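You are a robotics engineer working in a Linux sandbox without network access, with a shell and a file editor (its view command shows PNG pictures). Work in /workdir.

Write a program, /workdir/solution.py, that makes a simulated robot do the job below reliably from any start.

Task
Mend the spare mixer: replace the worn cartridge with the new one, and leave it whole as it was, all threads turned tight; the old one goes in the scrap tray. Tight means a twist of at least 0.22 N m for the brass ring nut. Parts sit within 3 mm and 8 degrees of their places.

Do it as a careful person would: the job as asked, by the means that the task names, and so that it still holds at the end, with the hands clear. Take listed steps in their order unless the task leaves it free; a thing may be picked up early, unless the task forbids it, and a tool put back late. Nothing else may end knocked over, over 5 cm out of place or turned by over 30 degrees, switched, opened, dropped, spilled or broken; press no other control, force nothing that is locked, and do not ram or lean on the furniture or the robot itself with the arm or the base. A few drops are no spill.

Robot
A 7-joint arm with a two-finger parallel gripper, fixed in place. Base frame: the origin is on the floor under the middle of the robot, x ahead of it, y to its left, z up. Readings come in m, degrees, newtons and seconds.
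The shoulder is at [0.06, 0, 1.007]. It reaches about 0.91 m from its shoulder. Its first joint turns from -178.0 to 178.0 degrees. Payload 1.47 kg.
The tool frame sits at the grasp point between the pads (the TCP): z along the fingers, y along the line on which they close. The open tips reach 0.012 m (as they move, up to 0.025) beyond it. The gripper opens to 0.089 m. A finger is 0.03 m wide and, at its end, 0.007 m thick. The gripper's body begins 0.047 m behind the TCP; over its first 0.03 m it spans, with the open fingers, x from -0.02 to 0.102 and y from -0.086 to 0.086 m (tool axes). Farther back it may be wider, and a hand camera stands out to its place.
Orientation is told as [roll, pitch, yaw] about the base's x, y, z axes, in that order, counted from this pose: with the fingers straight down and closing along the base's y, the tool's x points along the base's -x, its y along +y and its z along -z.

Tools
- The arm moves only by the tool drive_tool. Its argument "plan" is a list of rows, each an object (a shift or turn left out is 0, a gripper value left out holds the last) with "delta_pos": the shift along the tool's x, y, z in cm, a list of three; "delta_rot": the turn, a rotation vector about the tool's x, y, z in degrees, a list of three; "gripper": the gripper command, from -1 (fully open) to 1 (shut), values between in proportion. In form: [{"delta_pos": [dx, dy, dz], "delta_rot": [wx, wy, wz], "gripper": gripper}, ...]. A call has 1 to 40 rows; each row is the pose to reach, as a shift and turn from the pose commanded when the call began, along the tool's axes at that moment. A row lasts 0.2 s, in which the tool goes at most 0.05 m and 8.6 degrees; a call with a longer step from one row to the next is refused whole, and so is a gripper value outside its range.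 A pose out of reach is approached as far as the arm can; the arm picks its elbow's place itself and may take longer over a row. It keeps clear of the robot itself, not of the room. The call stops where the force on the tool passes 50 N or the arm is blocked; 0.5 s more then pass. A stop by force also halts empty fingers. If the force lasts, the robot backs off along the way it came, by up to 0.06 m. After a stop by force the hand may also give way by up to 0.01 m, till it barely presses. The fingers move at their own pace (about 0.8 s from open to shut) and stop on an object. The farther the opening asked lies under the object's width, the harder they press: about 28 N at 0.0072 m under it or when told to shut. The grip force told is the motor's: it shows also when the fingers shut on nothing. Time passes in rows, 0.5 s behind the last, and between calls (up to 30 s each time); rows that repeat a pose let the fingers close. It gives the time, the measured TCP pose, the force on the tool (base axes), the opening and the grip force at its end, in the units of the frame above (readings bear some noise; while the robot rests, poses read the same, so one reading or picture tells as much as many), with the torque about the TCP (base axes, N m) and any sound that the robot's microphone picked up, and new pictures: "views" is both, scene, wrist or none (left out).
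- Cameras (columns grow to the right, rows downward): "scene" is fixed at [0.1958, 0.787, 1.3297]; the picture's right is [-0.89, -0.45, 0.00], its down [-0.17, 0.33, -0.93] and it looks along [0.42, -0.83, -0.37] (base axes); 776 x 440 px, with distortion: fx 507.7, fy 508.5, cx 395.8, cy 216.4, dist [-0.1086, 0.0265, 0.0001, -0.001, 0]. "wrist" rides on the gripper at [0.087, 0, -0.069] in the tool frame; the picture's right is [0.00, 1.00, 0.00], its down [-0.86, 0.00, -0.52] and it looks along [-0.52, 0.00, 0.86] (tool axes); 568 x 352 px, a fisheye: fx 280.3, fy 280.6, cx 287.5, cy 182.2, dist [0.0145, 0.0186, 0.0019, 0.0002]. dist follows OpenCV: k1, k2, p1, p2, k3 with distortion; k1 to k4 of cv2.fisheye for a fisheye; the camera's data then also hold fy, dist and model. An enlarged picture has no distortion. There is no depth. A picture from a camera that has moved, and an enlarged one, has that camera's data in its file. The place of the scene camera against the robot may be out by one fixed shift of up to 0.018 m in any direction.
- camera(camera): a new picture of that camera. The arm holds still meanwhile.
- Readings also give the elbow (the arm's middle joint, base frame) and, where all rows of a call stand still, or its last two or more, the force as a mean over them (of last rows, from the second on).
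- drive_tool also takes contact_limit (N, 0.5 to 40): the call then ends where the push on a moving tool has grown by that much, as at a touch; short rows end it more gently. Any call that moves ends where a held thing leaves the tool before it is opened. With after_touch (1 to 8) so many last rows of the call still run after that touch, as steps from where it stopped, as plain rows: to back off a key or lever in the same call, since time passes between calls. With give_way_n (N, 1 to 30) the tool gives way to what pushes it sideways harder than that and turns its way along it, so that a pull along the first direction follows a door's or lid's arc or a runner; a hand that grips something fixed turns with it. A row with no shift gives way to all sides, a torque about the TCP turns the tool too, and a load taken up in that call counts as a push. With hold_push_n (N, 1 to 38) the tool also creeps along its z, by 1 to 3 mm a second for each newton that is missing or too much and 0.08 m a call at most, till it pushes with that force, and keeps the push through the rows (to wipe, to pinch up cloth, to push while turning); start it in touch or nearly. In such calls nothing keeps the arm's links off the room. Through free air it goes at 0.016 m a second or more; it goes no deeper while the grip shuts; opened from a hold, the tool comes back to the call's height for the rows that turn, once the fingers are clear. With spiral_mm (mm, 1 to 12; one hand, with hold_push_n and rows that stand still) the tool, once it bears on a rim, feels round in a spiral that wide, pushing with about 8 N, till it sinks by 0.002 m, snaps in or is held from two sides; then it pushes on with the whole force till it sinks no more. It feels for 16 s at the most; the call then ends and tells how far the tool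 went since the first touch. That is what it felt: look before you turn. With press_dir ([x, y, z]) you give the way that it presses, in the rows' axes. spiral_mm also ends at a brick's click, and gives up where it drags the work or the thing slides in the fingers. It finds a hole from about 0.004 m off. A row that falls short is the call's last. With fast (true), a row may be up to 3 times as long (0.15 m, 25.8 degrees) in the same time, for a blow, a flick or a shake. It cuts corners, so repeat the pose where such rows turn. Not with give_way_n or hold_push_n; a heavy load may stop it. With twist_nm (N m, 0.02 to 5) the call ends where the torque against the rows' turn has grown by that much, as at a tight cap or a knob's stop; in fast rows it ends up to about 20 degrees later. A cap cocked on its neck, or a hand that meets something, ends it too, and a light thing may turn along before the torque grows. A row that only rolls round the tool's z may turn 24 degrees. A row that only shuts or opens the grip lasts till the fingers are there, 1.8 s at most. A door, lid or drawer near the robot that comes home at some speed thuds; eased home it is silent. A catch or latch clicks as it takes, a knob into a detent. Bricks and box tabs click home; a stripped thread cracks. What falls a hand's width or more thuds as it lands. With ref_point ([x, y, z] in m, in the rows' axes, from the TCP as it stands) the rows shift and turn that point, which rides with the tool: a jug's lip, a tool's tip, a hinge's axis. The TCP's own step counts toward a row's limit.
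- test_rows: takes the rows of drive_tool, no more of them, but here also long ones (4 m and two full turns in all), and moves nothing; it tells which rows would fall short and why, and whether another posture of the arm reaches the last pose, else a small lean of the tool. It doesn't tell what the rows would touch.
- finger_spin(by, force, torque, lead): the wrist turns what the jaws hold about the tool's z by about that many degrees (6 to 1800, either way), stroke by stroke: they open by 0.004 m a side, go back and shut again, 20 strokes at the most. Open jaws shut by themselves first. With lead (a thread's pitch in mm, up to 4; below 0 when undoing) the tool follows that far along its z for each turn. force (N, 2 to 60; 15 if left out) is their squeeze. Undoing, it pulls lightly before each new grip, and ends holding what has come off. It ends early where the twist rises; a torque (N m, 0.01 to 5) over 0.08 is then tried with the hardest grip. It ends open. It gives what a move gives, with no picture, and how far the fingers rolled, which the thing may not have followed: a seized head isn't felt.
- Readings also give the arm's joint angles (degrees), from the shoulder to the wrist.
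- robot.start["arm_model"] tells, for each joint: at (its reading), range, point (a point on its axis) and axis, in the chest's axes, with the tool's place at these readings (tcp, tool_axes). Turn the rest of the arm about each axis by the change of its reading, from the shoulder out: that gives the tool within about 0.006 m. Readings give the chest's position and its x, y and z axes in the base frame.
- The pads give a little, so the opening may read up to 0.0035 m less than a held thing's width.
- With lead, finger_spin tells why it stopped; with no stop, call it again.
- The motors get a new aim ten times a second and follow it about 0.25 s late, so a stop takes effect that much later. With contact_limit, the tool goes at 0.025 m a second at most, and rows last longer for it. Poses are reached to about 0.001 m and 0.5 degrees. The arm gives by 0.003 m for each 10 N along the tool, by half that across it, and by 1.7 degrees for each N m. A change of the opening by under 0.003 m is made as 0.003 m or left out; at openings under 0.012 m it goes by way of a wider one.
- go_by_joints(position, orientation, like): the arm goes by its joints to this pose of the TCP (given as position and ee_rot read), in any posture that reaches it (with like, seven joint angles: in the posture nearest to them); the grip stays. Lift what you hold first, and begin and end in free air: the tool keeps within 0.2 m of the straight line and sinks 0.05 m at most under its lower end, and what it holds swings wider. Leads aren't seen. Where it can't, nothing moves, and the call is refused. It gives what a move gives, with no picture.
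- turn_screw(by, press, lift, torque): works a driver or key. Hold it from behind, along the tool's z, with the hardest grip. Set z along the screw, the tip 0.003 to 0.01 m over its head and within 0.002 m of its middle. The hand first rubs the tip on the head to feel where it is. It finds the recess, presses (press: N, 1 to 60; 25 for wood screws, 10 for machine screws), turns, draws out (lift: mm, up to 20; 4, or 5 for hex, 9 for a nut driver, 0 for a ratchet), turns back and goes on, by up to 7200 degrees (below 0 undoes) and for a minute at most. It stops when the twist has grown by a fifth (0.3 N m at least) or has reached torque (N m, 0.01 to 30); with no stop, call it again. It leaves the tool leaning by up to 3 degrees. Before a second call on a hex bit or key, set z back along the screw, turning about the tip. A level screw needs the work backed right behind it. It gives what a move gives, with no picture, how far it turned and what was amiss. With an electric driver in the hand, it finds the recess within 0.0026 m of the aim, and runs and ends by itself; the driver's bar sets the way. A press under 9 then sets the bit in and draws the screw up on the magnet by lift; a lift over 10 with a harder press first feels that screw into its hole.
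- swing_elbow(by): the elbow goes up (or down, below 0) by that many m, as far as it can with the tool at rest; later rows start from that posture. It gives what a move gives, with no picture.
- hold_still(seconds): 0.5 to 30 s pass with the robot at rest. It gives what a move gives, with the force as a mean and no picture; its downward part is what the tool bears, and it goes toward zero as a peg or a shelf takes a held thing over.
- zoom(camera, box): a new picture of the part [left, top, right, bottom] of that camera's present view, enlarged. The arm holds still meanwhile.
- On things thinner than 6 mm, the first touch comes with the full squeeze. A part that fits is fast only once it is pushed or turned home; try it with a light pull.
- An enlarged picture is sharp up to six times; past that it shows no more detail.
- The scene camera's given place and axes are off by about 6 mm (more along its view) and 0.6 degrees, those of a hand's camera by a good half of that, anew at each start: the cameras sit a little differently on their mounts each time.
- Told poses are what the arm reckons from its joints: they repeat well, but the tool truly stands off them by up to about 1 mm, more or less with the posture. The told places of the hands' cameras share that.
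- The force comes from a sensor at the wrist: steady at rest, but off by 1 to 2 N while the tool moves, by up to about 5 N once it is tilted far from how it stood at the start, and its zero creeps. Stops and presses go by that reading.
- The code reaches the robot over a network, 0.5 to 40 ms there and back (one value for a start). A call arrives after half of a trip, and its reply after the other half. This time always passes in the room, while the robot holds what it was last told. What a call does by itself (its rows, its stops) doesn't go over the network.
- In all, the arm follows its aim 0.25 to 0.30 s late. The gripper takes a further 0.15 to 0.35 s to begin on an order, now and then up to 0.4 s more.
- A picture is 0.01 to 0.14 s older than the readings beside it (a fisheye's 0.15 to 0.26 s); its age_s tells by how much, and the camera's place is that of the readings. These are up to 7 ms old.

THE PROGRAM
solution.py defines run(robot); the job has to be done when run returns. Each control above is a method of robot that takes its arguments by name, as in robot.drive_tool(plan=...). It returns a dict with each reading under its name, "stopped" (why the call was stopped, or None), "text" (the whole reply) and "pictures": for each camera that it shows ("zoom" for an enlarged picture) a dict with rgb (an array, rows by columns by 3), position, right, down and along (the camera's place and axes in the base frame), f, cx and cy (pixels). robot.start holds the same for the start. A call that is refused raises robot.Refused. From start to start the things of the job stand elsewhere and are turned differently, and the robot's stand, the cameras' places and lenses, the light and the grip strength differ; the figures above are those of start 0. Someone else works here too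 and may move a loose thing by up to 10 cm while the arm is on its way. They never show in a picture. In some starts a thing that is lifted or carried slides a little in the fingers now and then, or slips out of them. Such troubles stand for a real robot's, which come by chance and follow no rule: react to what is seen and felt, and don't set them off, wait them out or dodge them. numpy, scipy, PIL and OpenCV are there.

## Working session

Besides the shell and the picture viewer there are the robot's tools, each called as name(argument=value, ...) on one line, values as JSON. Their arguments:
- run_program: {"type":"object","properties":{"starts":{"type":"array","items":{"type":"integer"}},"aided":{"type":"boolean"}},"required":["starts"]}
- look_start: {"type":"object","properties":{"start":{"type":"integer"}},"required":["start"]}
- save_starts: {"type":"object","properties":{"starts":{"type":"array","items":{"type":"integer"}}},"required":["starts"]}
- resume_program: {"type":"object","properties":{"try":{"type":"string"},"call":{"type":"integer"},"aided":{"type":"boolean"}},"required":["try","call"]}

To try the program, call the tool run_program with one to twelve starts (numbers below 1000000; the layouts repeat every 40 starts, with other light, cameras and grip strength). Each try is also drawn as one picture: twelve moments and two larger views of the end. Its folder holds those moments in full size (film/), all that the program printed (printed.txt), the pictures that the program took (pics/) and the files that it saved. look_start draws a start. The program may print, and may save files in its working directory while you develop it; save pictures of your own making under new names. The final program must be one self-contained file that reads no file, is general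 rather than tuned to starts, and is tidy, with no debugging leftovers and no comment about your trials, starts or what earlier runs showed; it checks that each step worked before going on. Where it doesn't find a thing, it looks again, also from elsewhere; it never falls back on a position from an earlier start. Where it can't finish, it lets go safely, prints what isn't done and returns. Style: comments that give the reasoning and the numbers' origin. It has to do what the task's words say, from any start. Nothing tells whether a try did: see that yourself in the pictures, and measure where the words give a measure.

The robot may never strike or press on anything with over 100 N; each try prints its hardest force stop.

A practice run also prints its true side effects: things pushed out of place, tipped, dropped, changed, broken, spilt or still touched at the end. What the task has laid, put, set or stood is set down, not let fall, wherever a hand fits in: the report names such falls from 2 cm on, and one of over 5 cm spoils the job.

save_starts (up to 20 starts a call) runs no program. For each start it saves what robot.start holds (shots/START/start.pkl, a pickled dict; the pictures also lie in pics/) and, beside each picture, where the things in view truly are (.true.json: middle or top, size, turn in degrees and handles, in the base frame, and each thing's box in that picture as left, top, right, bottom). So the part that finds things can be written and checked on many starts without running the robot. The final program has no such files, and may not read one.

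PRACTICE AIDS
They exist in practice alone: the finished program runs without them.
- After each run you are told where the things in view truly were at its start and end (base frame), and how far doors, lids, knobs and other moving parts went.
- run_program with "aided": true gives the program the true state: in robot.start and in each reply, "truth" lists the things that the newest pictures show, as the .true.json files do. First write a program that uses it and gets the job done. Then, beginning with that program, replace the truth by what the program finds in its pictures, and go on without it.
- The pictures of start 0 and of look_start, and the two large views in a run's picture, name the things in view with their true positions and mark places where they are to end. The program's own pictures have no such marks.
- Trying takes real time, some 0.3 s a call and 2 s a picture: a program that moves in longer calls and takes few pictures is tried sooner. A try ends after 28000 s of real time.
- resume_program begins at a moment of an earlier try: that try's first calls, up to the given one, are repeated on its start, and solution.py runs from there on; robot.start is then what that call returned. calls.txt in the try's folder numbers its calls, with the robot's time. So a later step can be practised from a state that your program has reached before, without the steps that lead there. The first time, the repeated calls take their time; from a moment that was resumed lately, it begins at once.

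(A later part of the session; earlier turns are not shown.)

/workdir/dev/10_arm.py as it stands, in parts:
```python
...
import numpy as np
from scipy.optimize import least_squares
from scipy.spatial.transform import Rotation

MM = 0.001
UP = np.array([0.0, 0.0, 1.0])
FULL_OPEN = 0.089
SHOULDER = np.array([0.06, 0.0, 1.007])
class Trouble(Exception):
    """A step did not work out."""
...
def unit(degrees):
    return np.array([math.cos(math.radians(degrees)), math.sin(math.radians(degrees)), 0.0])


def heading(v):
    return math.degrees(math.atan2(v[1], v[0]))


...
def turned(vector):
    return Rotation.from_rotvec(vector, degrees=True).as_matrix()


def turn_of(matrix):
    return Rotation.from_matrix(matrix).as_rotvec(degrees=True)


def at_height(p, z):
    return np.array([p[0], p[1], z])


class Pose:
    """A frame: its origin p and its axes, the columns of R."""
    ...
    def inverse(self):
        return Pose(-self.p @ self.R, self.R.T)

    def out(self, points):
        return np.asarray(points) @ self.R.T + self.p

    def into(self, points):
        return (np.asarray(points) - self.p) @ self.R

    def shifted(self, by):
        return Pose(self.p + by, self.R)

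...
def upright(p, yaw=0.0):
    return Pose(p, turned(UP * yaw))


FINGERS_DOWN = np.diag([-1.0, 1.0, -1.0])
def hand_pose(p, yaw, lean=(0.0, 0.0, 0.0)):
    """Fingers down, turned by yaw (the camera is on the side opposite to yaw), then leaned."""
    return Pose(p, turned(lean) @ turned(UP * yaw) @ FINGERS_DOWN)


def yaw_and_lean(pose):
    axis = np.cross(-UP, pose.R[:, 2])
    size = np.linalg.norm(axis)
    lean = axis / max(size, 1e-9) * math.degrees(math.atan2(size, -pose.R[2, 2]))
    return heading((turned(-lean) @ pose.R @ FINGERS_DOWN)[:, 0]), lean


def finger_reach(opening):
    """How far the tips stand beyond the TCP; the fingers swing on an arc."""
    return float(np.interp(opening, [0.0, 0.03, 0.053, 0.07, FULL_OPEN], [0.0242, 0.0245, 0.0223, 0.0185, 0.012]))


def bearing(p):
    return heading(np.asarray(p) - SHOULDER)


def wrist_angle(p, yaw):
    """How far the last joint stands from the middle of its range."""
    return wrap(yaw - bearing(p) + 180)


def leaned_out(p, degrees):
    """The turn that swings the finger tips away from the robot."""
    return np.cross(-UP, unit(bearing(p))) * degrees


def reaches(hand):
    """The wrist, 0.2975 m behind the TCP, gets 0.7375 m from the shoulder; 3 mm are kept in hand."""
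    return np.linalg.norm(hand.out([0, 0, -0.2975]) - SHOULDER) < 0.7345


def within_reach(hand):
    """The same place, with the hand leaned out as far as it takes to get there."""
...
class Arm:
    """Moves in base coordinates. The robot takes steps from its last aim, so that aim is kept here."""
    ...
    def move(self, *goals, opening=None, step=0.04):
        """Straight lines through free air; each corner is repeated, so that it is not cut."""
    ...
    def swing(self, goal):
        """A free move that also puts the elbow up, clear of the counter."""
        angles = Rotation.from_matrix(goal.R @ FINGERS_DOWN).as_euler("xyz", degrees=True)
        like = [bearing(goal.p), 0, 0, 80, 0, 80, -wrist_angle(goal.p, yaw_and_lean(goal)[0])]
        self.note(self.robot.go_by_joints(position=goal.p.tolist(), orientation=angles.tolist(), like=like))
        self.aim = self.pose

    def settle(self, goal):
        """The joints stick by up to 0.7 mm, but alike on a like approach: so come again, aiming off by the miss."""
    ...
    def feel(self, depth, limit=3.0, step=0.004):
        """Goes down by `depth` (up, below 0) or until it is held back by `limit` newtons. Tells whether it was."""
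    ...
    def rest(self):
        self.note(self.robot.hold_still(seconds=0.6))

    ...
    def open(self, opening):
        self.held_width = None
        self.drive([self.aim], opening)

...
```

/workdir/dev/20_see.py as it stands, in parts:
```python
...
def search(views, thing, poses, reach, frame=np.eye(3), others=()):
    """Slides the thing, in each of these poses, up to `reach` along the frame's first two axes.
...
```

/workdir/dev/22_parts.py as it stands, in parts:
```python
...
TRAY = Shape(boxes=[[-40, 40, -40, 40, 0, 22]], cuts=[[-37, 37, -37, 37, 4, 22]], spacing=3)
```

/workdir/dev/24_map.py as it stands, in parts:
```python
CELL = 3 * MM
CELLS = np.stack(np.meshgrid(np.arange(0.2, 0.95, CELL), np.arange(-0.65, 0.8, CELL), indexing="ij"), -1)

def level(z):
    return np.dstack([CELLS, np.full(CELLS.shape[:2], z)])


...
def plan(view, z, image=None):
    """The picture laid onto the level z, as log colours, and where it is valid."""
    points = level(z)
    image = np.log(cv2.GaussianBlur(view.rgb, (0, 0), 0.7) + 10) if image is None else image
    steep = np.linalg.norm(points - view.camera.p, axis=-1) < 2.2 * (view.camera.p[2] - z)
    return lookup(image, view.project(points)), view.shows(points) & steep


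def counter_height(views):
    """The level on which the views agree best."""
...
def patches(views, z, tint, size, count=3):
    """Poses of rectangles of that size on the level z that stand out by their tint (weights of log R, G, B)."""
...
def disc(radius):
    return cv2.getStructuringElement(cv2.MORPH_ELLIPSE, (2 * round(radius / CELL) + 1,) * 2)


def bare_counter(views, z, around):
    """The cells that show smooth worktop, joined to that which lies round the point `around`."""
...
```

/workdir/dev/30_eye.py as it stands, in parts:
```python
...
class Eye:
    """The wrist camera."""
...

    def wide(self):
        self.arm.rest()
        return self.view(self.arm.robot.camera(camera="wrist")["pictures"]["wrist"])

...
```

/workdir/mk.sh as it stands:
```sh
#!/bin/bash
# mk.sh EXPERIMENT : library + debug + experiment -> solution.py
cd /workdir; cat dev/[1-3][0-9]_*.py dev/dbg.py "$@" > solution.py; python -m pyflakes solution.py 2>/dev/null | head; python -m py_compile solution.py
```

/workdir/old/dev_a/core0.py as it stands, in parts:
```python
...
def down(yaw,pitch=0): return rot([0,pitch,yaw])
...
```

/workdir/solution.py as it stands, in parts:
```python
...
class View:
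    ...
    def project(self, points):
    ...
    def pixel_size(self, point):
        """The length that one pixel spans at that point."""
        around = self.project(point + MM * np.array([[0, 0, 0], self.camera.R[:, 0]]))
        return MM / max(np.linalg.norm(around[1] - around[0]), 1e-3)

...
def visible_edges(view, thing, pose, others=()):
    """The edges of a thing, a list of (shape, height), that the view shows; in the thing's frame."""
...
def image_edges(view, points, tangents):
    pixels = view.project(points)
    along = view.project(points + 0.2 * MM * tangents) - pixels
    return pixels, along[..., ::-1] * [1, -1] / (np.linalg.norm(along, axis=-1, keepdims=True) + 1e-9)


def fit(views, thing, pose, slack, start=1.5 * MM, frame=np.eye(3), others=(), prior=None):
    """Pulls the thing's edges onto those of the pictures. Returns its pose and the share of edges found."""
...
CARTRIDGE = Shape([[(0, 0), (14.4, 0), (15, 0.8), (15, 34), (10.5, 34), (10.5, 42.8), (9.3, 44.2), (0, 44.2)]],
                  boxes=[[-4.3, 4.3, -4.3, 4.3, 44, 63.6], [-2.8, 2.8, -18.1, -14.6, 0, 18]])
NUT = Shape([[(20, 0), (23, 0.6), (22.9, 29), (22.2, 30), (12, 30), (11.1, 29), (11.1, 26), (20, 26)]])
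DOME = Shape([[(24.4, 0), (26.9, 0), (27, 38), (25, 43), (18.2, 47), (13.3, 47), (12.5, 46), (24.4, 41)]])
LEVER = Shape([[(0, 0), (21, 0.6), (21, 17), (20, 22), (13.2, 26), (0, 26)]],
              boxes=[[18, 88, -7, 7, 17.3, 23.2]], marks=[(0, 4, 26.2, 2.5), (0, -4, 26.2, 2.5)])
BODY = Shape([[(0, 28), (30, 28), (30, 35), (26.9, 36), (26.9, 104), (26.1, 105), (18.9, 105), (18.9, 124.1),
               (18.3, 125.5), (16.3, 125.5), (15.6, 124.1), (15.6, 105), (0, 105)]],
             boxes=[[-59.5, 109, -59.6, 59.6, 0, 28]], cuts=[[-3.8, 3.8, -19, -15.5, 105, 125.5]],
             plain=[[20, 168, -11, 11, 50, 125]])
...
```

```bash
cd /workdir && cat > dev/34_scene.py <<'E'


class Part:
    """A part of the mixer. Lengths in mm over its foot: its top, and where the finger tips end in a grip;
    `seat` is the height of its foot on the mixer, and `turns` are the ways the fingers can take it."""

    def __init__(self, name, shape, top, width, tips, seat, turns):
        self.name, self.shape, self.turns = name, shape, turns
        self.top, self.width, self.tips, self.seat = (length * MM for length in (top, width, tips, seat))
        self.round = turns is ANY_TURN
        self.thing = [(shape, 0.0)]
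        self.pose = None

    @property
    def gap(self):
        """The opening with which the fingers pass it."""
        return self.width + 18 * MM

    def grip(self, turn, pitch=0.0):
        """The hand in the part's frame. A pitched hand sits higher, as a corner of its tips dips."""
        axes = turned(UP * turn) @ turned([0, pitch, 0]) @ FINGERS_DOWN
        tips = UP * (self.tips + 15 * MM * abs(math.sin(math.radians(pitch))))
        return Pose(tips - axes[:, 2] * finger_reach(self.width), axes)


ANY_TURN = range(0, 360, 20)


def clearance(hand, opening, points):
    """The distance from the hand, as boxes round fingers, knuckles and body, to the nearest of the points."""
    points = points[np.linalg.norm(points[:, :2] - hand.p[:2], axis=1) < 0.25]
    local, half = hand.into(points) / MM, opening / 2 / MM
    nearest = 100.0
    for low, high in (((-16, -half - 14, -5), (16, half + 14, 24)), ((-20, -half - 35, -47), (20, half + 35, -5)),
                      ((-25, -88, -80), (105, 88, -47)), ((-50, -88, -300), (105, 88, -80))):
        outside = np.maximum(np.maximum(low - local, local - high), 0)
        nearest = np.linalg.norm(outside, axis=1).min(initial=nearest)
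    return nearest * MM


class Scene:
    """What is known of the things on the counter."""

    def __init__(self):
        self.lever = Part("lever", LEVER, 26, 42, 3.5, 154, (0, 180))
        self.dome = Part("dome", DOME, 47, 54, 5, 105, ANY_TURN)
        self.nut = Part("ring nut", NUT, 30, 46, 5, 113, ANY_TURN)
        self.worn, self.new = (Part(name + " cartridge", CARTRIDGE, 64, 8.8, 45.5, 105, (0, 90, 180, 270))
                               for name in ("worn", "new"))
        self.parts = [self.lever, self.dome, self.nut, self.worn, self.new]
        self.stack = [self.worn, self.nut, self.dome, self.lever]
        self.level = self.mixer = self.tray = None
        self.bare = self.inland = None
        self.clutter = np.zeros((0, 3))

    @property
    def whole(self):
        """The mixer with what sits on it; the dome hides the nut."""
        hidden_nut = self.nut if self.dome in self.stack else None
        return [(BODY, 0.0)] + [(part.shape, part.seat) for part in self.stack if part is not hidden_nut]

    @property
    def mixer_top(self):
        return max([125.5 * MM] + [part.seat + part.top for part in self.stack])

    def seat(self, part):
        return self.mixer @ Pose(UP * part.seat)

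    def solids(self, but=()):
        """The known things as (shape, pose), but for those named."""
        things = [(part.shape, self.seat(part) if part in self.stack else part.pose)
                  for part in self.parts if part not in but]
        things += [(shape, pose) for shape, pose in ((BODY, self.mixer), (TRAY, self.tray)) if shape not in but]
        return [(shape, pose) for shape, pose in things if pose is not None]

    def bulk(self, but=()):
        return np.concatenate([np.zeros((0, 3))] + [pose.out(shape.bulk) for shape, pose in self.solids(but)])

    def merit(self, hand, opening, known):
        """How good a hand pose is: clear of the known things above all, then of the rest, with an easy wrist."""
        wrist = abs(wrist_angle(hand.p, yaw_and_lean(hand)[0]))
        return (4 * min(clearance(hand, opening, known), 0.025) + min(clearance(hand, opening, self.clutter), 0.04)
                - wrist * 0.00004 - max(wrist - 135, 0) * 0.002)

    def chart(self, views):
        """Maps the bare counter, how far each place is from the counter's edge, and what else stands there."""
        self.bare = bare_counter(views, self.level, self.mixer.out([0.025, 0, 0]))
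        broad = cv2.morphologyEx(self.bare.astype(np.uint8), cv2.MORPH_OPEN, disc(30 * MM))
        counter = cv2.fillConvexPoly(np.zeros_like(broad), cv2.convexHull(cv2.findNonZero(broad)), 1)
        self.inland = cv2.distanceTransform(counter, cv2.DIST_L2, 5) * CELL
        taken = cv2.morphologyEx(((self.inland > 0.01) & ~self.bare).astype(np.uint8), cv2.MORPH_OPEN, disc(9 * MM))
        cells = CELLS[::3, ::3][taken[::3, ::3] > 0]
        cells = cells[cKDTree(self.bulk()[:, :2]).query(cells)[0] > 0.04]
        # Their height is not known: they count as tall as a bottle.
        self.clutter = np.concatenate([np.c_[cells, np.full(len(cells), self.level + up)]
                                       for up in np.arange(0.02, 0.25, 0.04)])

    def parking(self, part, held):
        """A pose for the part on bare counter: near the mixer, far from the edge, with room for the hand."""
        known = self.bulk([part])
        places = CELLS[::5, ::5]
        space = np.minimum(cv2.distanceTransform(self.bare.astype(np.uint8), cv2.DIST_L2, 5)[::5, ::5] * CELL,
                           cKDTree(known[:, :2]).query(places)[0])
        worth = (2 * np.minimum(self.inland[::5, ::5], 0.14) + 2 * np.minimum(space, 0.085)
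                 - 0.5 * np.linalg.norm(places - self.mixer.p[:2], axis=-1))
        usable = (space > 0.05) & (abs(np.linalg.norm(places - SHOULDER[:2], axis=-1) - 0.5) < 0.15)
        options = []
        for index in np.argsort(-worth[usable])[:40:4]:
            for yaw in range(0, 360, 30):
                pose = upright(at_height(places[usable][index], self.level), yaw)
                hand = pose @ held.inverse()
                own = pose.out(part.shape.bulk)[:, :2]
                if reaches(hand.shifted(UP * 0.04)) and self.bare[cell_of(own)].mean() > 0.9:
                    apart = min(cKDTree(own).query(known[::3, :2])[0].min(), 0.04)
                    options.append((worth[usable][index] + 2 * self.merit(hand, part.gap, known) + 2 * apart, pose))
        if not options:
            raise Trouble("there is no free place for the " + part.name)
        return max(options, key=lambda option: option[0])[1]
E
python - <<'E'
s=open('/workdir/dev/24_map.py').read()
s=s.replace('''def level(z):''','''def cell_of(points):
    index = np.round((points[..., :2] - CELLS[0, 0]) / CELL).astype(int)
    return tuple(np.clip(index, 0, np.array(CELLS.shape[:2]) - 1).T)


def level(z):''')
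open('/workdir/dev/24_map.py','w').write(s)
s=open('/workdir/dev/10_arm.py').read()
s=s.replace('from scipy.optimize import least_squares\n','from scipy.spatial import cKDTree\n')
open('/workdir/dev/10_arm.py','w').write(s)
E
cat > dev/36_look.py <<'E'


CROSSING = 0.22  # The TCP's height over the counter on all ways: tips and held parts pass 15 mm over the mixer.
SEEN = 0.35  # Share of a thing's edges that must show; there are 0.5 to 0.8 where it is, under 0.2 elsewhere.


class Looker:
    """Takes the camera round and keeps the scene up to date."""

    def __init__(self, arm, scene):
        self.arm, self.scene, self.eye = arm, scene, Eye(arm)

    def travel(self, goal, opening=None):
        """Up, across and down, unless the goal is right here."""
        arm = self.arm
        arm.aim = start = arm.pose
        corners = []
        if np.linalg.norm((goal.p - start.p)[:2]) > 0.02 or np.linalg.norm(turn_of(goal.R @ start.R.T)) > 25:
            corners = [within_reach(Pose(at_height(end.p, self.scene.level + CROSSING), end.R))
                       for end in (start, goal) if end.p[2] < self.scene.level + CROSSING - 0.005]
        arm.move(*corners, goal, opening=opening)

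    def hover(self, point, wrist):
        """The open hand with its tips 28 mm over a point."""
        return within_reach(hand_pose(point + UP * 0.04, bearing(point) + 180 + wrist))

    def lookouts(self, point):
        """Hand poses over a point, the roomiest first, then in turn those that show it most differently."""
        known = self.scene.bulk()
        merits = {wrist: self.scene.merit(self.hover(point, wrist), FULL_OPEN, known) for wrist in range(-120, 121, 30)}
        chosen = []
        for _ in range(4):
            chosen.append(max(merits, key=lambda w: merits[w] + 0.0002 * min([abs(w - c) for c in chosen], default=0)))
            del merits[chosen[-1]]
        return [self.hover(point, wrist) for wrist in chosen]

    def overview(self, bearings):
        """Wide pictures from over the counter's front; leaning out by 30 degrees makes the camera look straight down."""
        views = []
        for towards in bearings:
            place = at_height(SHOULDER + unit(towards) * 0.44, 1.2)
            self.arm.swing(hand_pose(place, towards + 180, leaned_out(place, 30)))
            views.append(self.eye.wide())
        return views

    def spot_mixer(self, views):
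        """The board is the yellow-brown patch; the mixer stands 25 mm off its middle, towards either end."""
        scene, options = self.scene, []
        for board in patches(views, scene.level + 0.028, (0, 3, -3), (0.168, 0.119)):
            for yaw in (board.yaw, board.yaw + 180):
                poses = [upright(at_height(board.p, scene.level) - 0.025 * unit(yaw), yaw + by) for by in (-5, 0, 5)]
                found = [best[0] for best in (search([view], scene.whole, poses, 0.018) for view in views) if best]
                if found:
                    options.append((np.mean([score for score, _ in found]), poses[1]))
        score, pose = max(options, key=lambda option: option[0], default=(0, None))
        log("spot mixer", round(score, 2), ps(pose))  #dbg
        return pose if score > 0.22 else None

    def spot_cartridges(self, views):
        return [Pose(at_height(blue.p, self.scene.level))
                for blue in patches(views, self.scene.level + 0.025, (-0.7, 0, 0.7), (0.035, 0.035))]

    def spot_trays(self, views):
        return [red.shifted(-UP * 0.02) for red in patches(views, self.scene.level + 0.02, (0.9, -0.9, 0), (0.08, 0.08))]

    def survey(self):
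        scene, views = self.scene, []
        for bearings in ((32, 8, -18), (-42, -5, 20, 55)):
            views += self.overview(bearings)
            scene.level = counter_height(views)
            scene.mixer = self.spot_mixer(views)
            if scene.mixer:
                break
        else:
            raise Trouble("the mixer is not to be seen")
        views += self.calibrate()
        scene.new.pose, scene.tray = self.spot_cartridges(views)[0], self.spot_trays(views)[0]
        scene.chart(views)
        log("survey", ps(scene.new.pose), ps(scene.tray)); showmap(scene, views)  #dbg

    def calibrate(self):
        """The camera sits some millimetres off its told place, which the cartridge's seat does not allow for.
        Seen from four sides, the mixer seems to go round with the hand by just that error. Only the error along
        the fingers does not show so: a touch on the lever gives it."""
        scene, eye, arm = self.scene, self.eye, self.arm
        wide, close, seeming = [], [], []
        for wrist in (-120, -40, 40, 120):
            self.travel(self.hover(scene.mixer.out(UP * 0.18), wrist), FULL_OPEN)
            wide.append(eye.wide())
            poses = [scene.mixer @ upright(np.zeros(3), by) for by in (-8, -4, 0, 4, 8)]
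            pose, score = fit(wide[-1:], scene.whole, search(wide[-1:], scene.whole, poses, 0.03)[0][1], (5, 5, 8, 0, 0, 4), 3 * MM)
            log("  seems", ps(pose), round(score, 2))  #dbg
            seeming.append(pose)
            close.append(eye.close(pose.out(UP * 0.16), 0.05))
        terms = np.concatenate([np.hstack([np.eye(3), -view.hand.R[:, :2]]) for view in wide])
        solved = np.linalg.lstsq(terms, np.concatenate([pose.p for pose in seeming]), rcond=None)[0]
        eye.mount = eye.mount.shifted([*solved[3:], 0])
        pose = upright(solved[:3], heading(sum(pose.R[:, 0] for pose in seeming)))
        pose, score = fit(wide + close, scene.whole, pose, (3, 3, 5, 0, 0, 2), 2 * MM, mount_slack=(3, 3, 0, 0.5, 0.5, 0.5))
        log("calibrated", ps(pose), round(score, 2), ps(eye.told_mount.inverse() @ eye.mount))  #dbg
        if score < SEEN:
            raise Trouble("the views of the mixer do not agree")
        error = self.touch(pose.out(UP * (0.18 + 0.012)), 0.012) - pose.out(UP * 0.18)[2]
        eye.mount = eye.mount.shifted([0, 0, -error])
        scene.mixer, score = fit(wide + close, scene.whole, pose.shifted(UP * error), (1, 1, 0, 0, 0, 1), 0.5 * MM,
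                                 mount_slack=(1, 1, 1, 0.3, 0.3, 0.3))
        scene.level, eye.doubt = scene.mixer.p[2], MM
        log("touched", round(error / MM, 1), ps(scene.mixer), round(score, 2), np.round((eye.mount.p - eye.told_mount.p) / MM, 2), np.round(turn_of(eye.mount.R @ eye.told_mount.R.T), 2))  #dbg
        show(close, scene.whole, scene.mixer, "calib")  #dbg
        return wide

    def touch(self, start, opening):
        """Feels down with the finger tips from `start`, over the mixer's axis, and tells the height where they land."""
        arm, tips = self.arm, finger_reach(opening)
        hand = hand_pose(start + UP * tips, self.scene.mixer.yaw)
        hand = max((hand, hand_pose(hand.p, self.scene.mixer.yaw + 180)),
                   key=lambda h: -abs(wrist_angle(h.p, yaw_and_lean(h)[0])))
        self.travel(within_reach(hand.shifted(UP * 0.004)), opening)
        arm.settle(hand)
        if not arm.feel(0.025, step=0.002):
            raise Trouble("the fingers found nothing to touch on the mixer")
        return arm.pose.p[2] - tips

    def see_mixer(self):
        """Finds the mixer anew from where the hand is, which is over it. Tells whether it still stood there."""
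        scene, eye = self.scene, self.eye
        views = [eye.close(scene.mixer.out(UP * (scene.mixer_top - 0.025)), 0.05), eye.wide(rested=True)]
        others = [(self.held_part.shape, self.arm.pose @ self.held)] if self.arm.held_width else []
        pose, score = fit(views, scene.whole, scene.mixer, (2, 2, 0, 0, 0, 2), others=others)
        log("see mixer", ps(pose), round(score, 2)); show(views[:1], scene.whole, pose, "mixer", others)  #dbg
        if score < SEEN:
            raise Trouble("the mixer is not where it was")
        scene.mixer = pose

    def see_part(self, part, views):
        """Fits a standing part to the views, near where it was. Tells whether it is there."""
        others = self.scene.solids([part])
        turns = (0,) if part.round else range(-12, 13, 6) if part.shape is LEVER else range(0, 90, 10)
        found = search(views, part.thing, [part.pose @ upright(np.zeros(3), by) for by in turns], 0.02, others=others)
        if not found:
            return False
        pose, score = fit(views, part.thing, found[0][1], (3, 3, 0, 0, 0, 0 if part.round else 5), others=others)
        if part.shape is CARTRIDGE:
            pose = self.rib_side(views, pose)
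        log("see", part.name, ps(pose), round(found[0][0], 2), round(score, 2)); show(views, part.thing, pose, "part", others)  #dbg
        if score > SEEN:
            part.pose = pose
        return score > SEEN

    def rib_side(self, views, pose):
        """The stem is square; only the rib tells which way a cartridge faces."""
        options = []
        for by in (0, 90, 180, 270):
            option, support = pose @ upright(np.zeros(3), by), [0.0]
            for view in views:
                points, tangents = visible_edges(view, [(CARTRIDGE, 0)], option)
                rib = points[:, 1] < -15.5 * MM
                if rib.any():
                    pixels, normals = image_edges(view, option.out(points[rib]), tangents[rib] @ option.R.T)
                    support += list(np.clip(view.support(pixels, normals, 0.3 * MM / view.pixel_size(pose.p)), -1, 1))
            options.append((sum(support) / (len(support) + 20), option))
        log("  rib", [round(o[0], 2) for o in options])  #dbg
        return max(options, key=lambda option: option[0])[1]
E
python - <<'E'
s=open('/workdir/dev/30_eye.py').read()
s=s.replace('''    def wide(self):
        self.arm.rest()
''','''    def wide(self, rested=False):
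        if not rested:
            self.arm.rest()
''')
open('/workdir/dev/30_eye.py','w').write(s)
E
cat > dev/dbg.py <<'E'


import pickle
_n = [0]
_robot = [None]
def log(*a): print(*a)
def ps(pose): return 'None' if pose is None else '%s yaw %.1f tilt %.1f' % (np.round(pose.p * 1000, 1).tolist(), pose.yaw, pose.tilt)
def keep(picture, hand, eye):
    _n[0] += 1
    d = {k: picture[k] for k in ('f', 'fy', 'cx', 'cy', 'dist', 'model') if k in picture}
    d.update(png=cv2.imencode('.png', np.asarray(picture['rgb']))[1], hand=(hand.p, hand.R), mount=(eye.mount.p, eye.mount.R), opening=eye.arm.opening, doubt=eye.doubt)
    pickle.dump(d, open('v%03d.pkl' % _n[0], 'wb'))
def show(views, thing, pose, name, others=()):
    for k, view in enumerate(views):
        im = np.clip(view.rgb[:, :, ::-1], 0, 255).astype(np.uint8).copy()
        p, t = visible_edges(view, thing, pose, others)
        if len(p):
            for a in view.project(pose.out(p)): cv2.circle(im, tuple(np.round(a * 16).astype(int).tolist()), 12, (0, 255, 0), -1, cv2.LINE_AA, 4)
        cv2.imwrite('fit_%03d_%s%d.jpg' % (_n[0], name, k), im)
def showmap(scene, views):
    im = np.zeros(CELLS.shape[:2] + (3,))
    for v in views[2::-1]:
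        a, ok = plan(v, scene.level); im[ok] = np.exp(a[ok]) - 10
    im[scene.bare] *= [0.7, 1, 0.7]; im[scene.inland == 0] *= 0.6
    im[cell_of(scene.clutter)] = (255, 0, 255); im[cell_of(scene.bulk())] = (0, 255, 255)
    cv2.imwrite('map_%03d.jpg' % _n[0], cv2.resize(np.clip(im, 0, 255).astype(np.uint8)[::-1, ::-1, ::-1], None, fx=2, fy=2))
def say(arm, tag):
    r = arm.reading
    print('  ', tag, 't', r['clock'], np.round(np.array(r['position']) * 1000, 1).tolist(), 'F', r['force'], 'M', r['torque'], 'o', r['opening'], r.get('grasp_force'), (r['stopped'] or '')[:40], r.get('heard') or '')
E
cat > dev/e1.py <<'E'
def run(robot):
    import time
    arm=Arm(robot); scene=Scene(); L=Looker(arm,scene); t=time.process_time()
    L.survey()
    print('cpu',round(time.process_time()-t,1),'clock',arm.reading['clock'])
    p=scene.new; views=[]
    for h in L.lookouts(p.pose.out(UP*p.top)):
        L.travel(h,FULL_OPEN); views.append(L.eye.close(p.pose.out(UP*0.03),0.055 if not views else 0.04)); L.see_part(p,views)
    L.travel(L.lookouts(scene.tray.out(UP*0.09))[0]); v=[L.eye.close(scene.tray.p,0.08)]
    f=search(v,[(TRAY,0)],[scene.tray@upright(np.zeros(3),b) for b in range(-15,16,5)],0.025)
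    P,q=fit(v,[(TRAY,0)],f[0][1],(5,5,0,0,0,5)); print('tray',ps(P),round(f[0][0],2),round(q,2)); show(v,[(TRAY,0)],P,'tray')
E
./mk.sh dev/e1.py; wc solution.py
```

```text
  957  5545 46772 solution.py
```

run_program(starts=[41,54,58,61])

```text
start 41: the program ran to its end; ended at 99 s after 49 calls; force stops 0; side effects: none; picture: runs/031_start41/film.png
truly, at the start (base frame, m): spare mixer middle [0.69, 0.007, 0.928], turned -77.0 degrees; new cartridge middle [0.555, 0.206, 0.897], turned -58.0 degrees; chrome dome middle [0.677, 0.06, 0.994], turned -77.0 degrees; mixer lever middle [0.685, 0.027, 1.032], turned -77.0 degrees; mixer scrap top [0.69, 0.3, 0.869], turned -90.0 degrees
truly, at the end (base frame, m): spare mixer middle [0.69, 0.007, 0.928], turned -77.0 degrees; new cartridge middle [0.555, 0.206, 0.897], turned -58.0 degrees; chrome dome middle [0.677, 0.06, 0.994], turned -77.0 degrees; mixer lever middle [0.685, 0.027, 1.032], turned -77.0 degrees; mixer scrap top [0.69, 0.3, 0.869], turned -90.0 degrees; scrap tray middle [0.69, 0.3, 0.876], turned -90.0 degrees; milk pan lid middle [0.87, 0.327, 0.957], turned -90.0 degrees; milk pan middle [0.87, 0.26, 0.904], turned -90.0 degrees; kettle switch middle [0.978, 0.183, 0.903], turned to 0.0 degrees (shut 0.0, open 14.0); kettle middle [1.075, 0.207, 0.979], turned -90.0 degrees; kettle lid middle [1.076, 0.235, 1.08], turned to -0.0 degrees (shut 0.0, open 82.0); kettle base middle [1.075, 0.238, 0.876], turned -90.0 degrees; water bottle middle [0.88, -0.09, 0.971], turned -90.0 degrees; water bottle cap middle [0.88, -0.09, 1.075], turned -90.0 degrees
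truly, parts that move: kettle switch turns from 0 (shut) to 14 (open) degrees: 0 at the start, 0 to 0 on the way, 0 at the end; kettle lid turns from 0 (shut) to 82 (open) degrees: -0 at the start, -0 to -0 on the way, -0 at the end; kitchen scale tare button slides from 0 (shut) to 2 (open) mm: -0 at the start, -0 to -0 on the way, -0 at the end
spot mixer 0.37 [676.5, 61.1, 865.0] yaw -75.0 tilt 0.0
  seems [679.1, 62.3, 861.7] yaw -77.0 tilt 0.0 0.6
  seems [675.0, 62.4, 862.0] yaw -77.6 tilt 0.0 0.58
  seems [674.3, 58.2, 862.0] yaw -77.3 tilt 0.0 0.59
  seems [678.3, 57.2, 862.1] yaw -77.7 tilt 0.0 0.55
calibrated [677.2, 59.9, 862.8] yaw -77.4 tilt 0.0 0.6 [1.4, -3.5, -2.1] yaw 0.4 tilt 0.5
  settle [-0.   0.3 -0.1] [-0.1  0.1 -0.1]
touched 3.0 [677.2, 59.9, 865.8] yaw -77.5 tilt 0.0 0.61 [ 4.08  1.66 -3.01] [ 0.09 -0.33  0.64]
survey [560.0, 202.0, 865.8] yaw 0.0 tilt 0.0 [692.0, 304.0, 865.8] yaw 0.0 tilt 0.0
cpu 12.7 clock 54.1
  rib [np.float64(0.11), np.float64(-0.1), np.float64(-0.09), 0.0]
see new cartridge [556.8, 207.1, 865.8] yaw 31.3 tilt 0.0 0.61 0.58
  rib [np.float64(0.09), np.float64(0.11), np.float64(-0.1), np.float64(0.39)]
see new cartridge [556.7, 207.3, 865.8] yaw -62.0 tilt 0.0 0.72 0.55
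  rib [np.float64(0.68), np.float64(0.1), np.float64(-0.14), np.float64(-0.1)]
see new cartridge [556.9, 207.4, 865.8] yaw -59.0 tilt 0.0 0.81 0.58
  rib [np.float64(0.68), np.float64(0.06), np.float64(0.02), np.float64(-0.1)]
see new cartridge [556.9, 207.3, 865.8] yaw -58.9 tilt 0.0 0.83 0.59
tray [689.6, 300.6, 865.8] yaw -0.6 tilt 0.0 0.75 0.64

start 54: the program ran to its end; ended at 94 s after 52 calls; force stops 0; side effects: none; picture: runs/031_start54/film.png
truly, at the start (base frame, m): spare mixer middle [0.649, -0.084, 0.928], turned -139.0 degrees; new cartridge middle [0.556, 0.133, 0.897], turned 141.0 degrees; chrome dome middle [0.689, -0.048, 0.994], turned -139.0 degrees; mixer lever middle [0.664, -0.07, 1.032], turned -139.0 degrees; mixer scrap top [0.579, 0.28, 0.869], turned -142.0 degrees
truly, at the end (base frame, m): spare mixer middle [0.649, -0.084, 0.928], turned -139.0 degrees; new cartridge middle [0.556, 0.133, 0.897], turned 141.0 degrees; mixer scrap top [0.579, 0.28, 0.869], turned -142.0 degrees; scrap tray middle [0.579, 0.28, 0.876], turned -142.0 degrees; milk pan lid middle [0.82, 0.276, 0.957], turned -90.0 degrees; milk pan middle [0.82, 0.21, 0.904], turned -90.0 degrees; kettle switch middle [0.928, 0.132, 0.903], turned to 0.0 degrees (shut 0.0, open 14.0)
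truly, parts that move: kettle switch turns from 0 (shut) to 14 (open) degrees: 0 at the start, 0 to 0 on the way, 0 at the end; kitchen scale tare button slides from 0 (shut) to 2 (open) mm: -0 at the start, -0 to -0 on the way, -0 at the end; kettle lid turns from 0 (shut) to 82 (open) degrees: -0 at the start, -0 to -0 on the way, -0 at the end
spot mixer 0.34 [687.2, -48.9, 874.0] yaw -140.0 tilt 0.0
  seems [688.2, -47.7, 867.7] yaw -139.2 tilt 0.0 0.51
  seems [689.4, -48.7, 867.8] yaw -138.3 tilt 0.0 0.52
  seems [690.9, -48.0, 868.7] yaw -139.1 tilt 0.0 0.55
  seems [690.4, -46.3, 868.2] yaw -138.6 tilt 0.0 0.56
calibrated [689.6, -47.8, 868.5] yaw -138.7 tilt 0.0 0.53 [-1.5, 0.5, 0.3] yaw -0.1 tilt 0.1
  settle [ 0.1 -0.3 -0.4] [-0.1 -0.3 -0.2]
touched -2.5 [689.7, -47.8, 866.0] yaw -138.7 tilt 0.0 0.53 [-0.65 -1.58  2.52] [ 0.04 -0.05 -0.19]
survey [560.0, 121.0, 866.0] yaw 0.0 tilt 0.0 [578.0, 277.0, 866.0] yaw 35.0 tilt 0.0
cpu 13.9 clock 56.8
  rib [np.float64(0.13), np.float64(0.2), 0.0, 0.0]
see new cartridge [555.4, 131.7, 866.0] yaw 138.0 tilt 0.0 0.64 0.55
  rib [np.float64(0.4), np.float64(-0.13), np.float64(0.01), np.float64(0.12)]
see new cartridge [555.6, 131.8, 866.0] yaw 138.3 tilt 0.0 0.74 0.59
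  rib [np.float64(0.61), np.float64(-0.02), np.float64(0.02), np.float64(0.05)]
see new cartridge [555.5, 131.8, 866.0] yaw 142.7 tilt 0.0 0.79 0.6
  rib [np.float64(0.61), np.float64(-0.01), np.float64(0.02), np.float64(-0.0)]
see new cartridge [555.5, 131.8, 866.0] yaw 143.4 tilt 0.0 0.8 0.61
tray [578.1, 279.4, 866.0] yaw 38.7 tilt 0.0 0.71 0.45

start 58: the program ran to its end; ended at 87 s after 48 calls; force stops 0; side effects: none; picture: runs/031_start58/film.png
truly, at the start (base frame, m): spare mixer middle [0.657, -0.186, 0.928], turned -115.0 degrees; new cartridge middle [0.593, 0.109, 0.897], turned -33.0 degrees; chrome dome middle [0.68, -0.137, 0.994], turned -115.0 degrees; mixer lever middle [0.666, -0.167, 1.032], turned -115.0 degrees; mixer scrap top [0.701, 0.053, 0.869], turned 135.0 degrees; scrap tray middle [0.701, 0.053, 0.876], turned 135.0 degrees
truly, at the end (base frame, m): spare mixer middle [0.657, -0.186, 0.928], turned -115.0 degrees; new cartridge middle [0.593, 0.109, 0.897], turned -33.0 degrees; chrome dome middle [0.68, -0.137, 0.994], turned -115.0 degrees; mixer lever middle [0.666, -0.167, 1.032], turned -115.0 degrees; mixer scrap top [0.701, 0.053, 0.869], turned 135.0 degrees; scrap tray middle [0.701, 0.053, 0.876], turned 135.0 degrees; milk pan lid middle [0.87, 0.126, 0.957], turned -90.0 degrees; milk pan middle [0.87, 0.06, 0.904], turned -90.0 degrees; kettle switch middle [0.978, -0.018, 0.903], turned to 0.0 degrees (shut 0.0, open 14.0); kettle middle [1.075, 0.006, 0.979], turned -90.0 degrees; kettle lid middle [1.076, 0.034, 1.08], turned to -0.0 degrees (shut 0.0, open 82.0); water bottle middle [0.88, -0.29, 0.971], turned -90.0 degrees; water bottle cap middle [0.88, -0.29, 1.075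], turned -90.0 degrees; kettle base middle [1.075, 0.038, 0.876], turned -90.0 degrees
truly, parts that move: kettle switch turns from 0 (shut) to 14 (open) degrees: 0 at the start, 0 to 0 on the way, 0 at the end; kettle lid turns from 0 (shut) to 82 (open) degrees: -0 at the start, -0 to -0 on the way, -0 at the end; kitchen scale tare button slides from 0 (shut) to 2 (open) mm: -0 at the start, -0 to -0 on the way, -0 at the end
spot mixer 0.38 [675.6, -129.3, 868.0] yaw -115.0 tilt 0.0
  seems [679.9, -133.4, 860.2] yaw -115.8 tilt 0.0 0.63
  seems [676.3, -136.1, 859.8] yaw -115.6 tilt 0.0 0.58
  seems [678.4, -140.6, 859.3] yaw -115.1 tilt 0.0 0.6
  seems [683.2, -138.9, 860.1] yaw -115.6 tilt 0.0 0.62
calibrated [679.9, -136.9, 860.6] yaw -115.5 tilt 0.0 0.64 [-3.5, -1.1, -0.7] yaw 0.0 tilt 0.4
  settle [-0.2 -0.  -0.2] [-0.1 -0.2 -0.1]
touched 5.5 [679.9, -136.9, 866.1] yaw -115.5 tilt 0.0 0.64 [ 1.28 -3.53 -5.5 ] [-0.19  0.4  -0.14]
survey [599.0, 91.0, 866.1] yaw 0.0 tilt 0.0 [701.0, 49.0, 866.1] yaw 50.0 tilt 0.0
cpu 12.8 clock 50.0
  rib [np.float64(0.11), np.float64(0.11), 0.0, 0.0]
see new cartridge [594.2, 110.2, 866.1] yaw 141.6 tilt 0.0 0.66 0.62
  rib [np.float64(0.02), np.float64(-0.06), np.float64(0.24), np.float64(0.11)]
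see new cartridge [594.2, 110.2, 866.1] yaw -38.4 tilt 0.0 0.74 0.61
  rib [np.float64(0.64), np.float64(0.02), np.float64(0.02), np.float64(-0.0)]
see new cartridge [594.1, 110.3, 866.1] yaw -33.1 tilt 0.0 0.79 0.66
  rib [np.float64(0.64), np.float64(0.0), np.float64(0.0), np.float64(-0.01)]
see new cartridge [594.1, 110.2, 866.1] yaw -33.1 tilt 0.0 0.83 0.63
tray [701.0, 52.5, 866.1] yaw 45.1 tilt 0.0 0.73 0.51

start 61: the program ran to its end; ended at 93 s after 50 calls; force stops 0; side effects: none; picture: runs/031_start61/film.png
truly, at the start (base frame, m): spare mixer middle [0.624, -0.029, 0.928], turned -112.0 degrees; new cartridge middle [0.737, 0.175, 0.897], turned 157.0 degrees; chrome dome middle [0.644, 0.021, 0.994], turned -112.0 degrees; mixer lever middle [0.632, -0.01, 1.032], turned -112.0 degrees; mixer scrap top [0.646, 0.257, 0.869], turned -179.0 degrees
truly, at the end (base frame, m): spare mixer middle [0.624, -0.029, 0.928], turned -112.0 degrees; new cartridge middle [0.737, 0.175, 0.897], turned 157.0 degrees; chrome dome middle [0.644, 0.021, 0.994], turned -112.0 degrees; mixer lever middle [0.632, -0.01, 1.032], turned -112.0 degrees; mixer scrap top [0.646, 0.257, 0.869], turned -179.0 degrees; scrap tray middle [0.646, 0.257, 0.876], turned -179.0 degrees; milk pan lid middle [0.87, 0.276, 0.957], turned -90.0 degrees; milk pan middle [0.87, 0.21, 0.904], turned -90.0 degrees; kettle switch middle [0.978, 0.132, 0.903], turned to 0.0 degrees (shut 0.0, open 14.0); kettle middle [1.075, 0.156, 0.979], turned -90.0 degrees; kettle lid middle [1.076, 0.184, 1.08], turned to -0.0 degrees (shut 0.0, open 82.0)
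truly, parts that move: kettle switch turns from 0 (shut) to 14 (open) degrees: 0 at the start, 0 to 0 on the way, 0 at the end; kettle lid turns from 0 (shut) to 82 (open) degrees: -0 at the start, -0 to -0 on the way, -0 at the end
spot mixer 0.34 [640.6, 24.5, 871.0] yaw -110.0 tilt 0.0
  seems [644.7, 21.6, 865.0] yaw -112.1 tilt 0.0 0.55
  seems [643.3, 21.0, 864.6] yaw -112.0 tilt 0.0 0.56
  seems [643.7, 19.2, 864.8] yaw -111.7 tilt 0.0 0.57
  seems [645.5, 19.4, 864.6] yaw -112.3 tilt 0.0 0.59
calibrated [644.4, 20.4, 865.3] yaw -112.0 tilt 0.0 0.6 [-1.7, 0.0, -0.0] yaw 0.0 tilt 0.5
  settle [-0.2  0.2 -0.7] [ 0.   0.1 -0.1]
touched -0.2 [644.4, 20.4, 865.2] yaw -111.9 tilt 0.0 0.6 [-0.02 -1.76  0.17] [-0.27  0.34 -0.2 ]
survey [731.0, 172.0, 865.2] yaw 0.0 tilt 0.0 [644.0, 253.0, 865.2] yaw 0.0 tilt 0.0
cpu 12.7 clock 51.6
  rib [np.float64(0.04), 0.0, np.float64(-0.02), np.float64(-0.07)]
see new cartridge [735.9, 172.9, 865.2] yaw 63.4 tilt 0.0 0.7 0.63
  rib [np.float64(0.03), np.float64(0.71), np.float64(-0.04), np.float64(-0.06)]
see new cartridge [735.8, 172.9, 865.2] yaw 156.9 tilt 0.0 0.79 0.62
  rib [np.float64(0.66), np.float64(-0.06), np.float64(-0.06), np.float64(0.16)]
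see new cartridge [735.8, 172.9, 865.2] yaw 156.5 tilt 0.0 0.81 0.65
  rib [np.float64(0.67), np.float64(-0.05), np.float64(-0.01), np.float64(0.11)]
see new cartridge [735.9, 172.9, 865.2] yaw 156.7 tilt 0.0 0.83 0.62
tray [646.2, 256.1, 865.2] yaw 1.5 tilt 0.0 0.72 0.47
```

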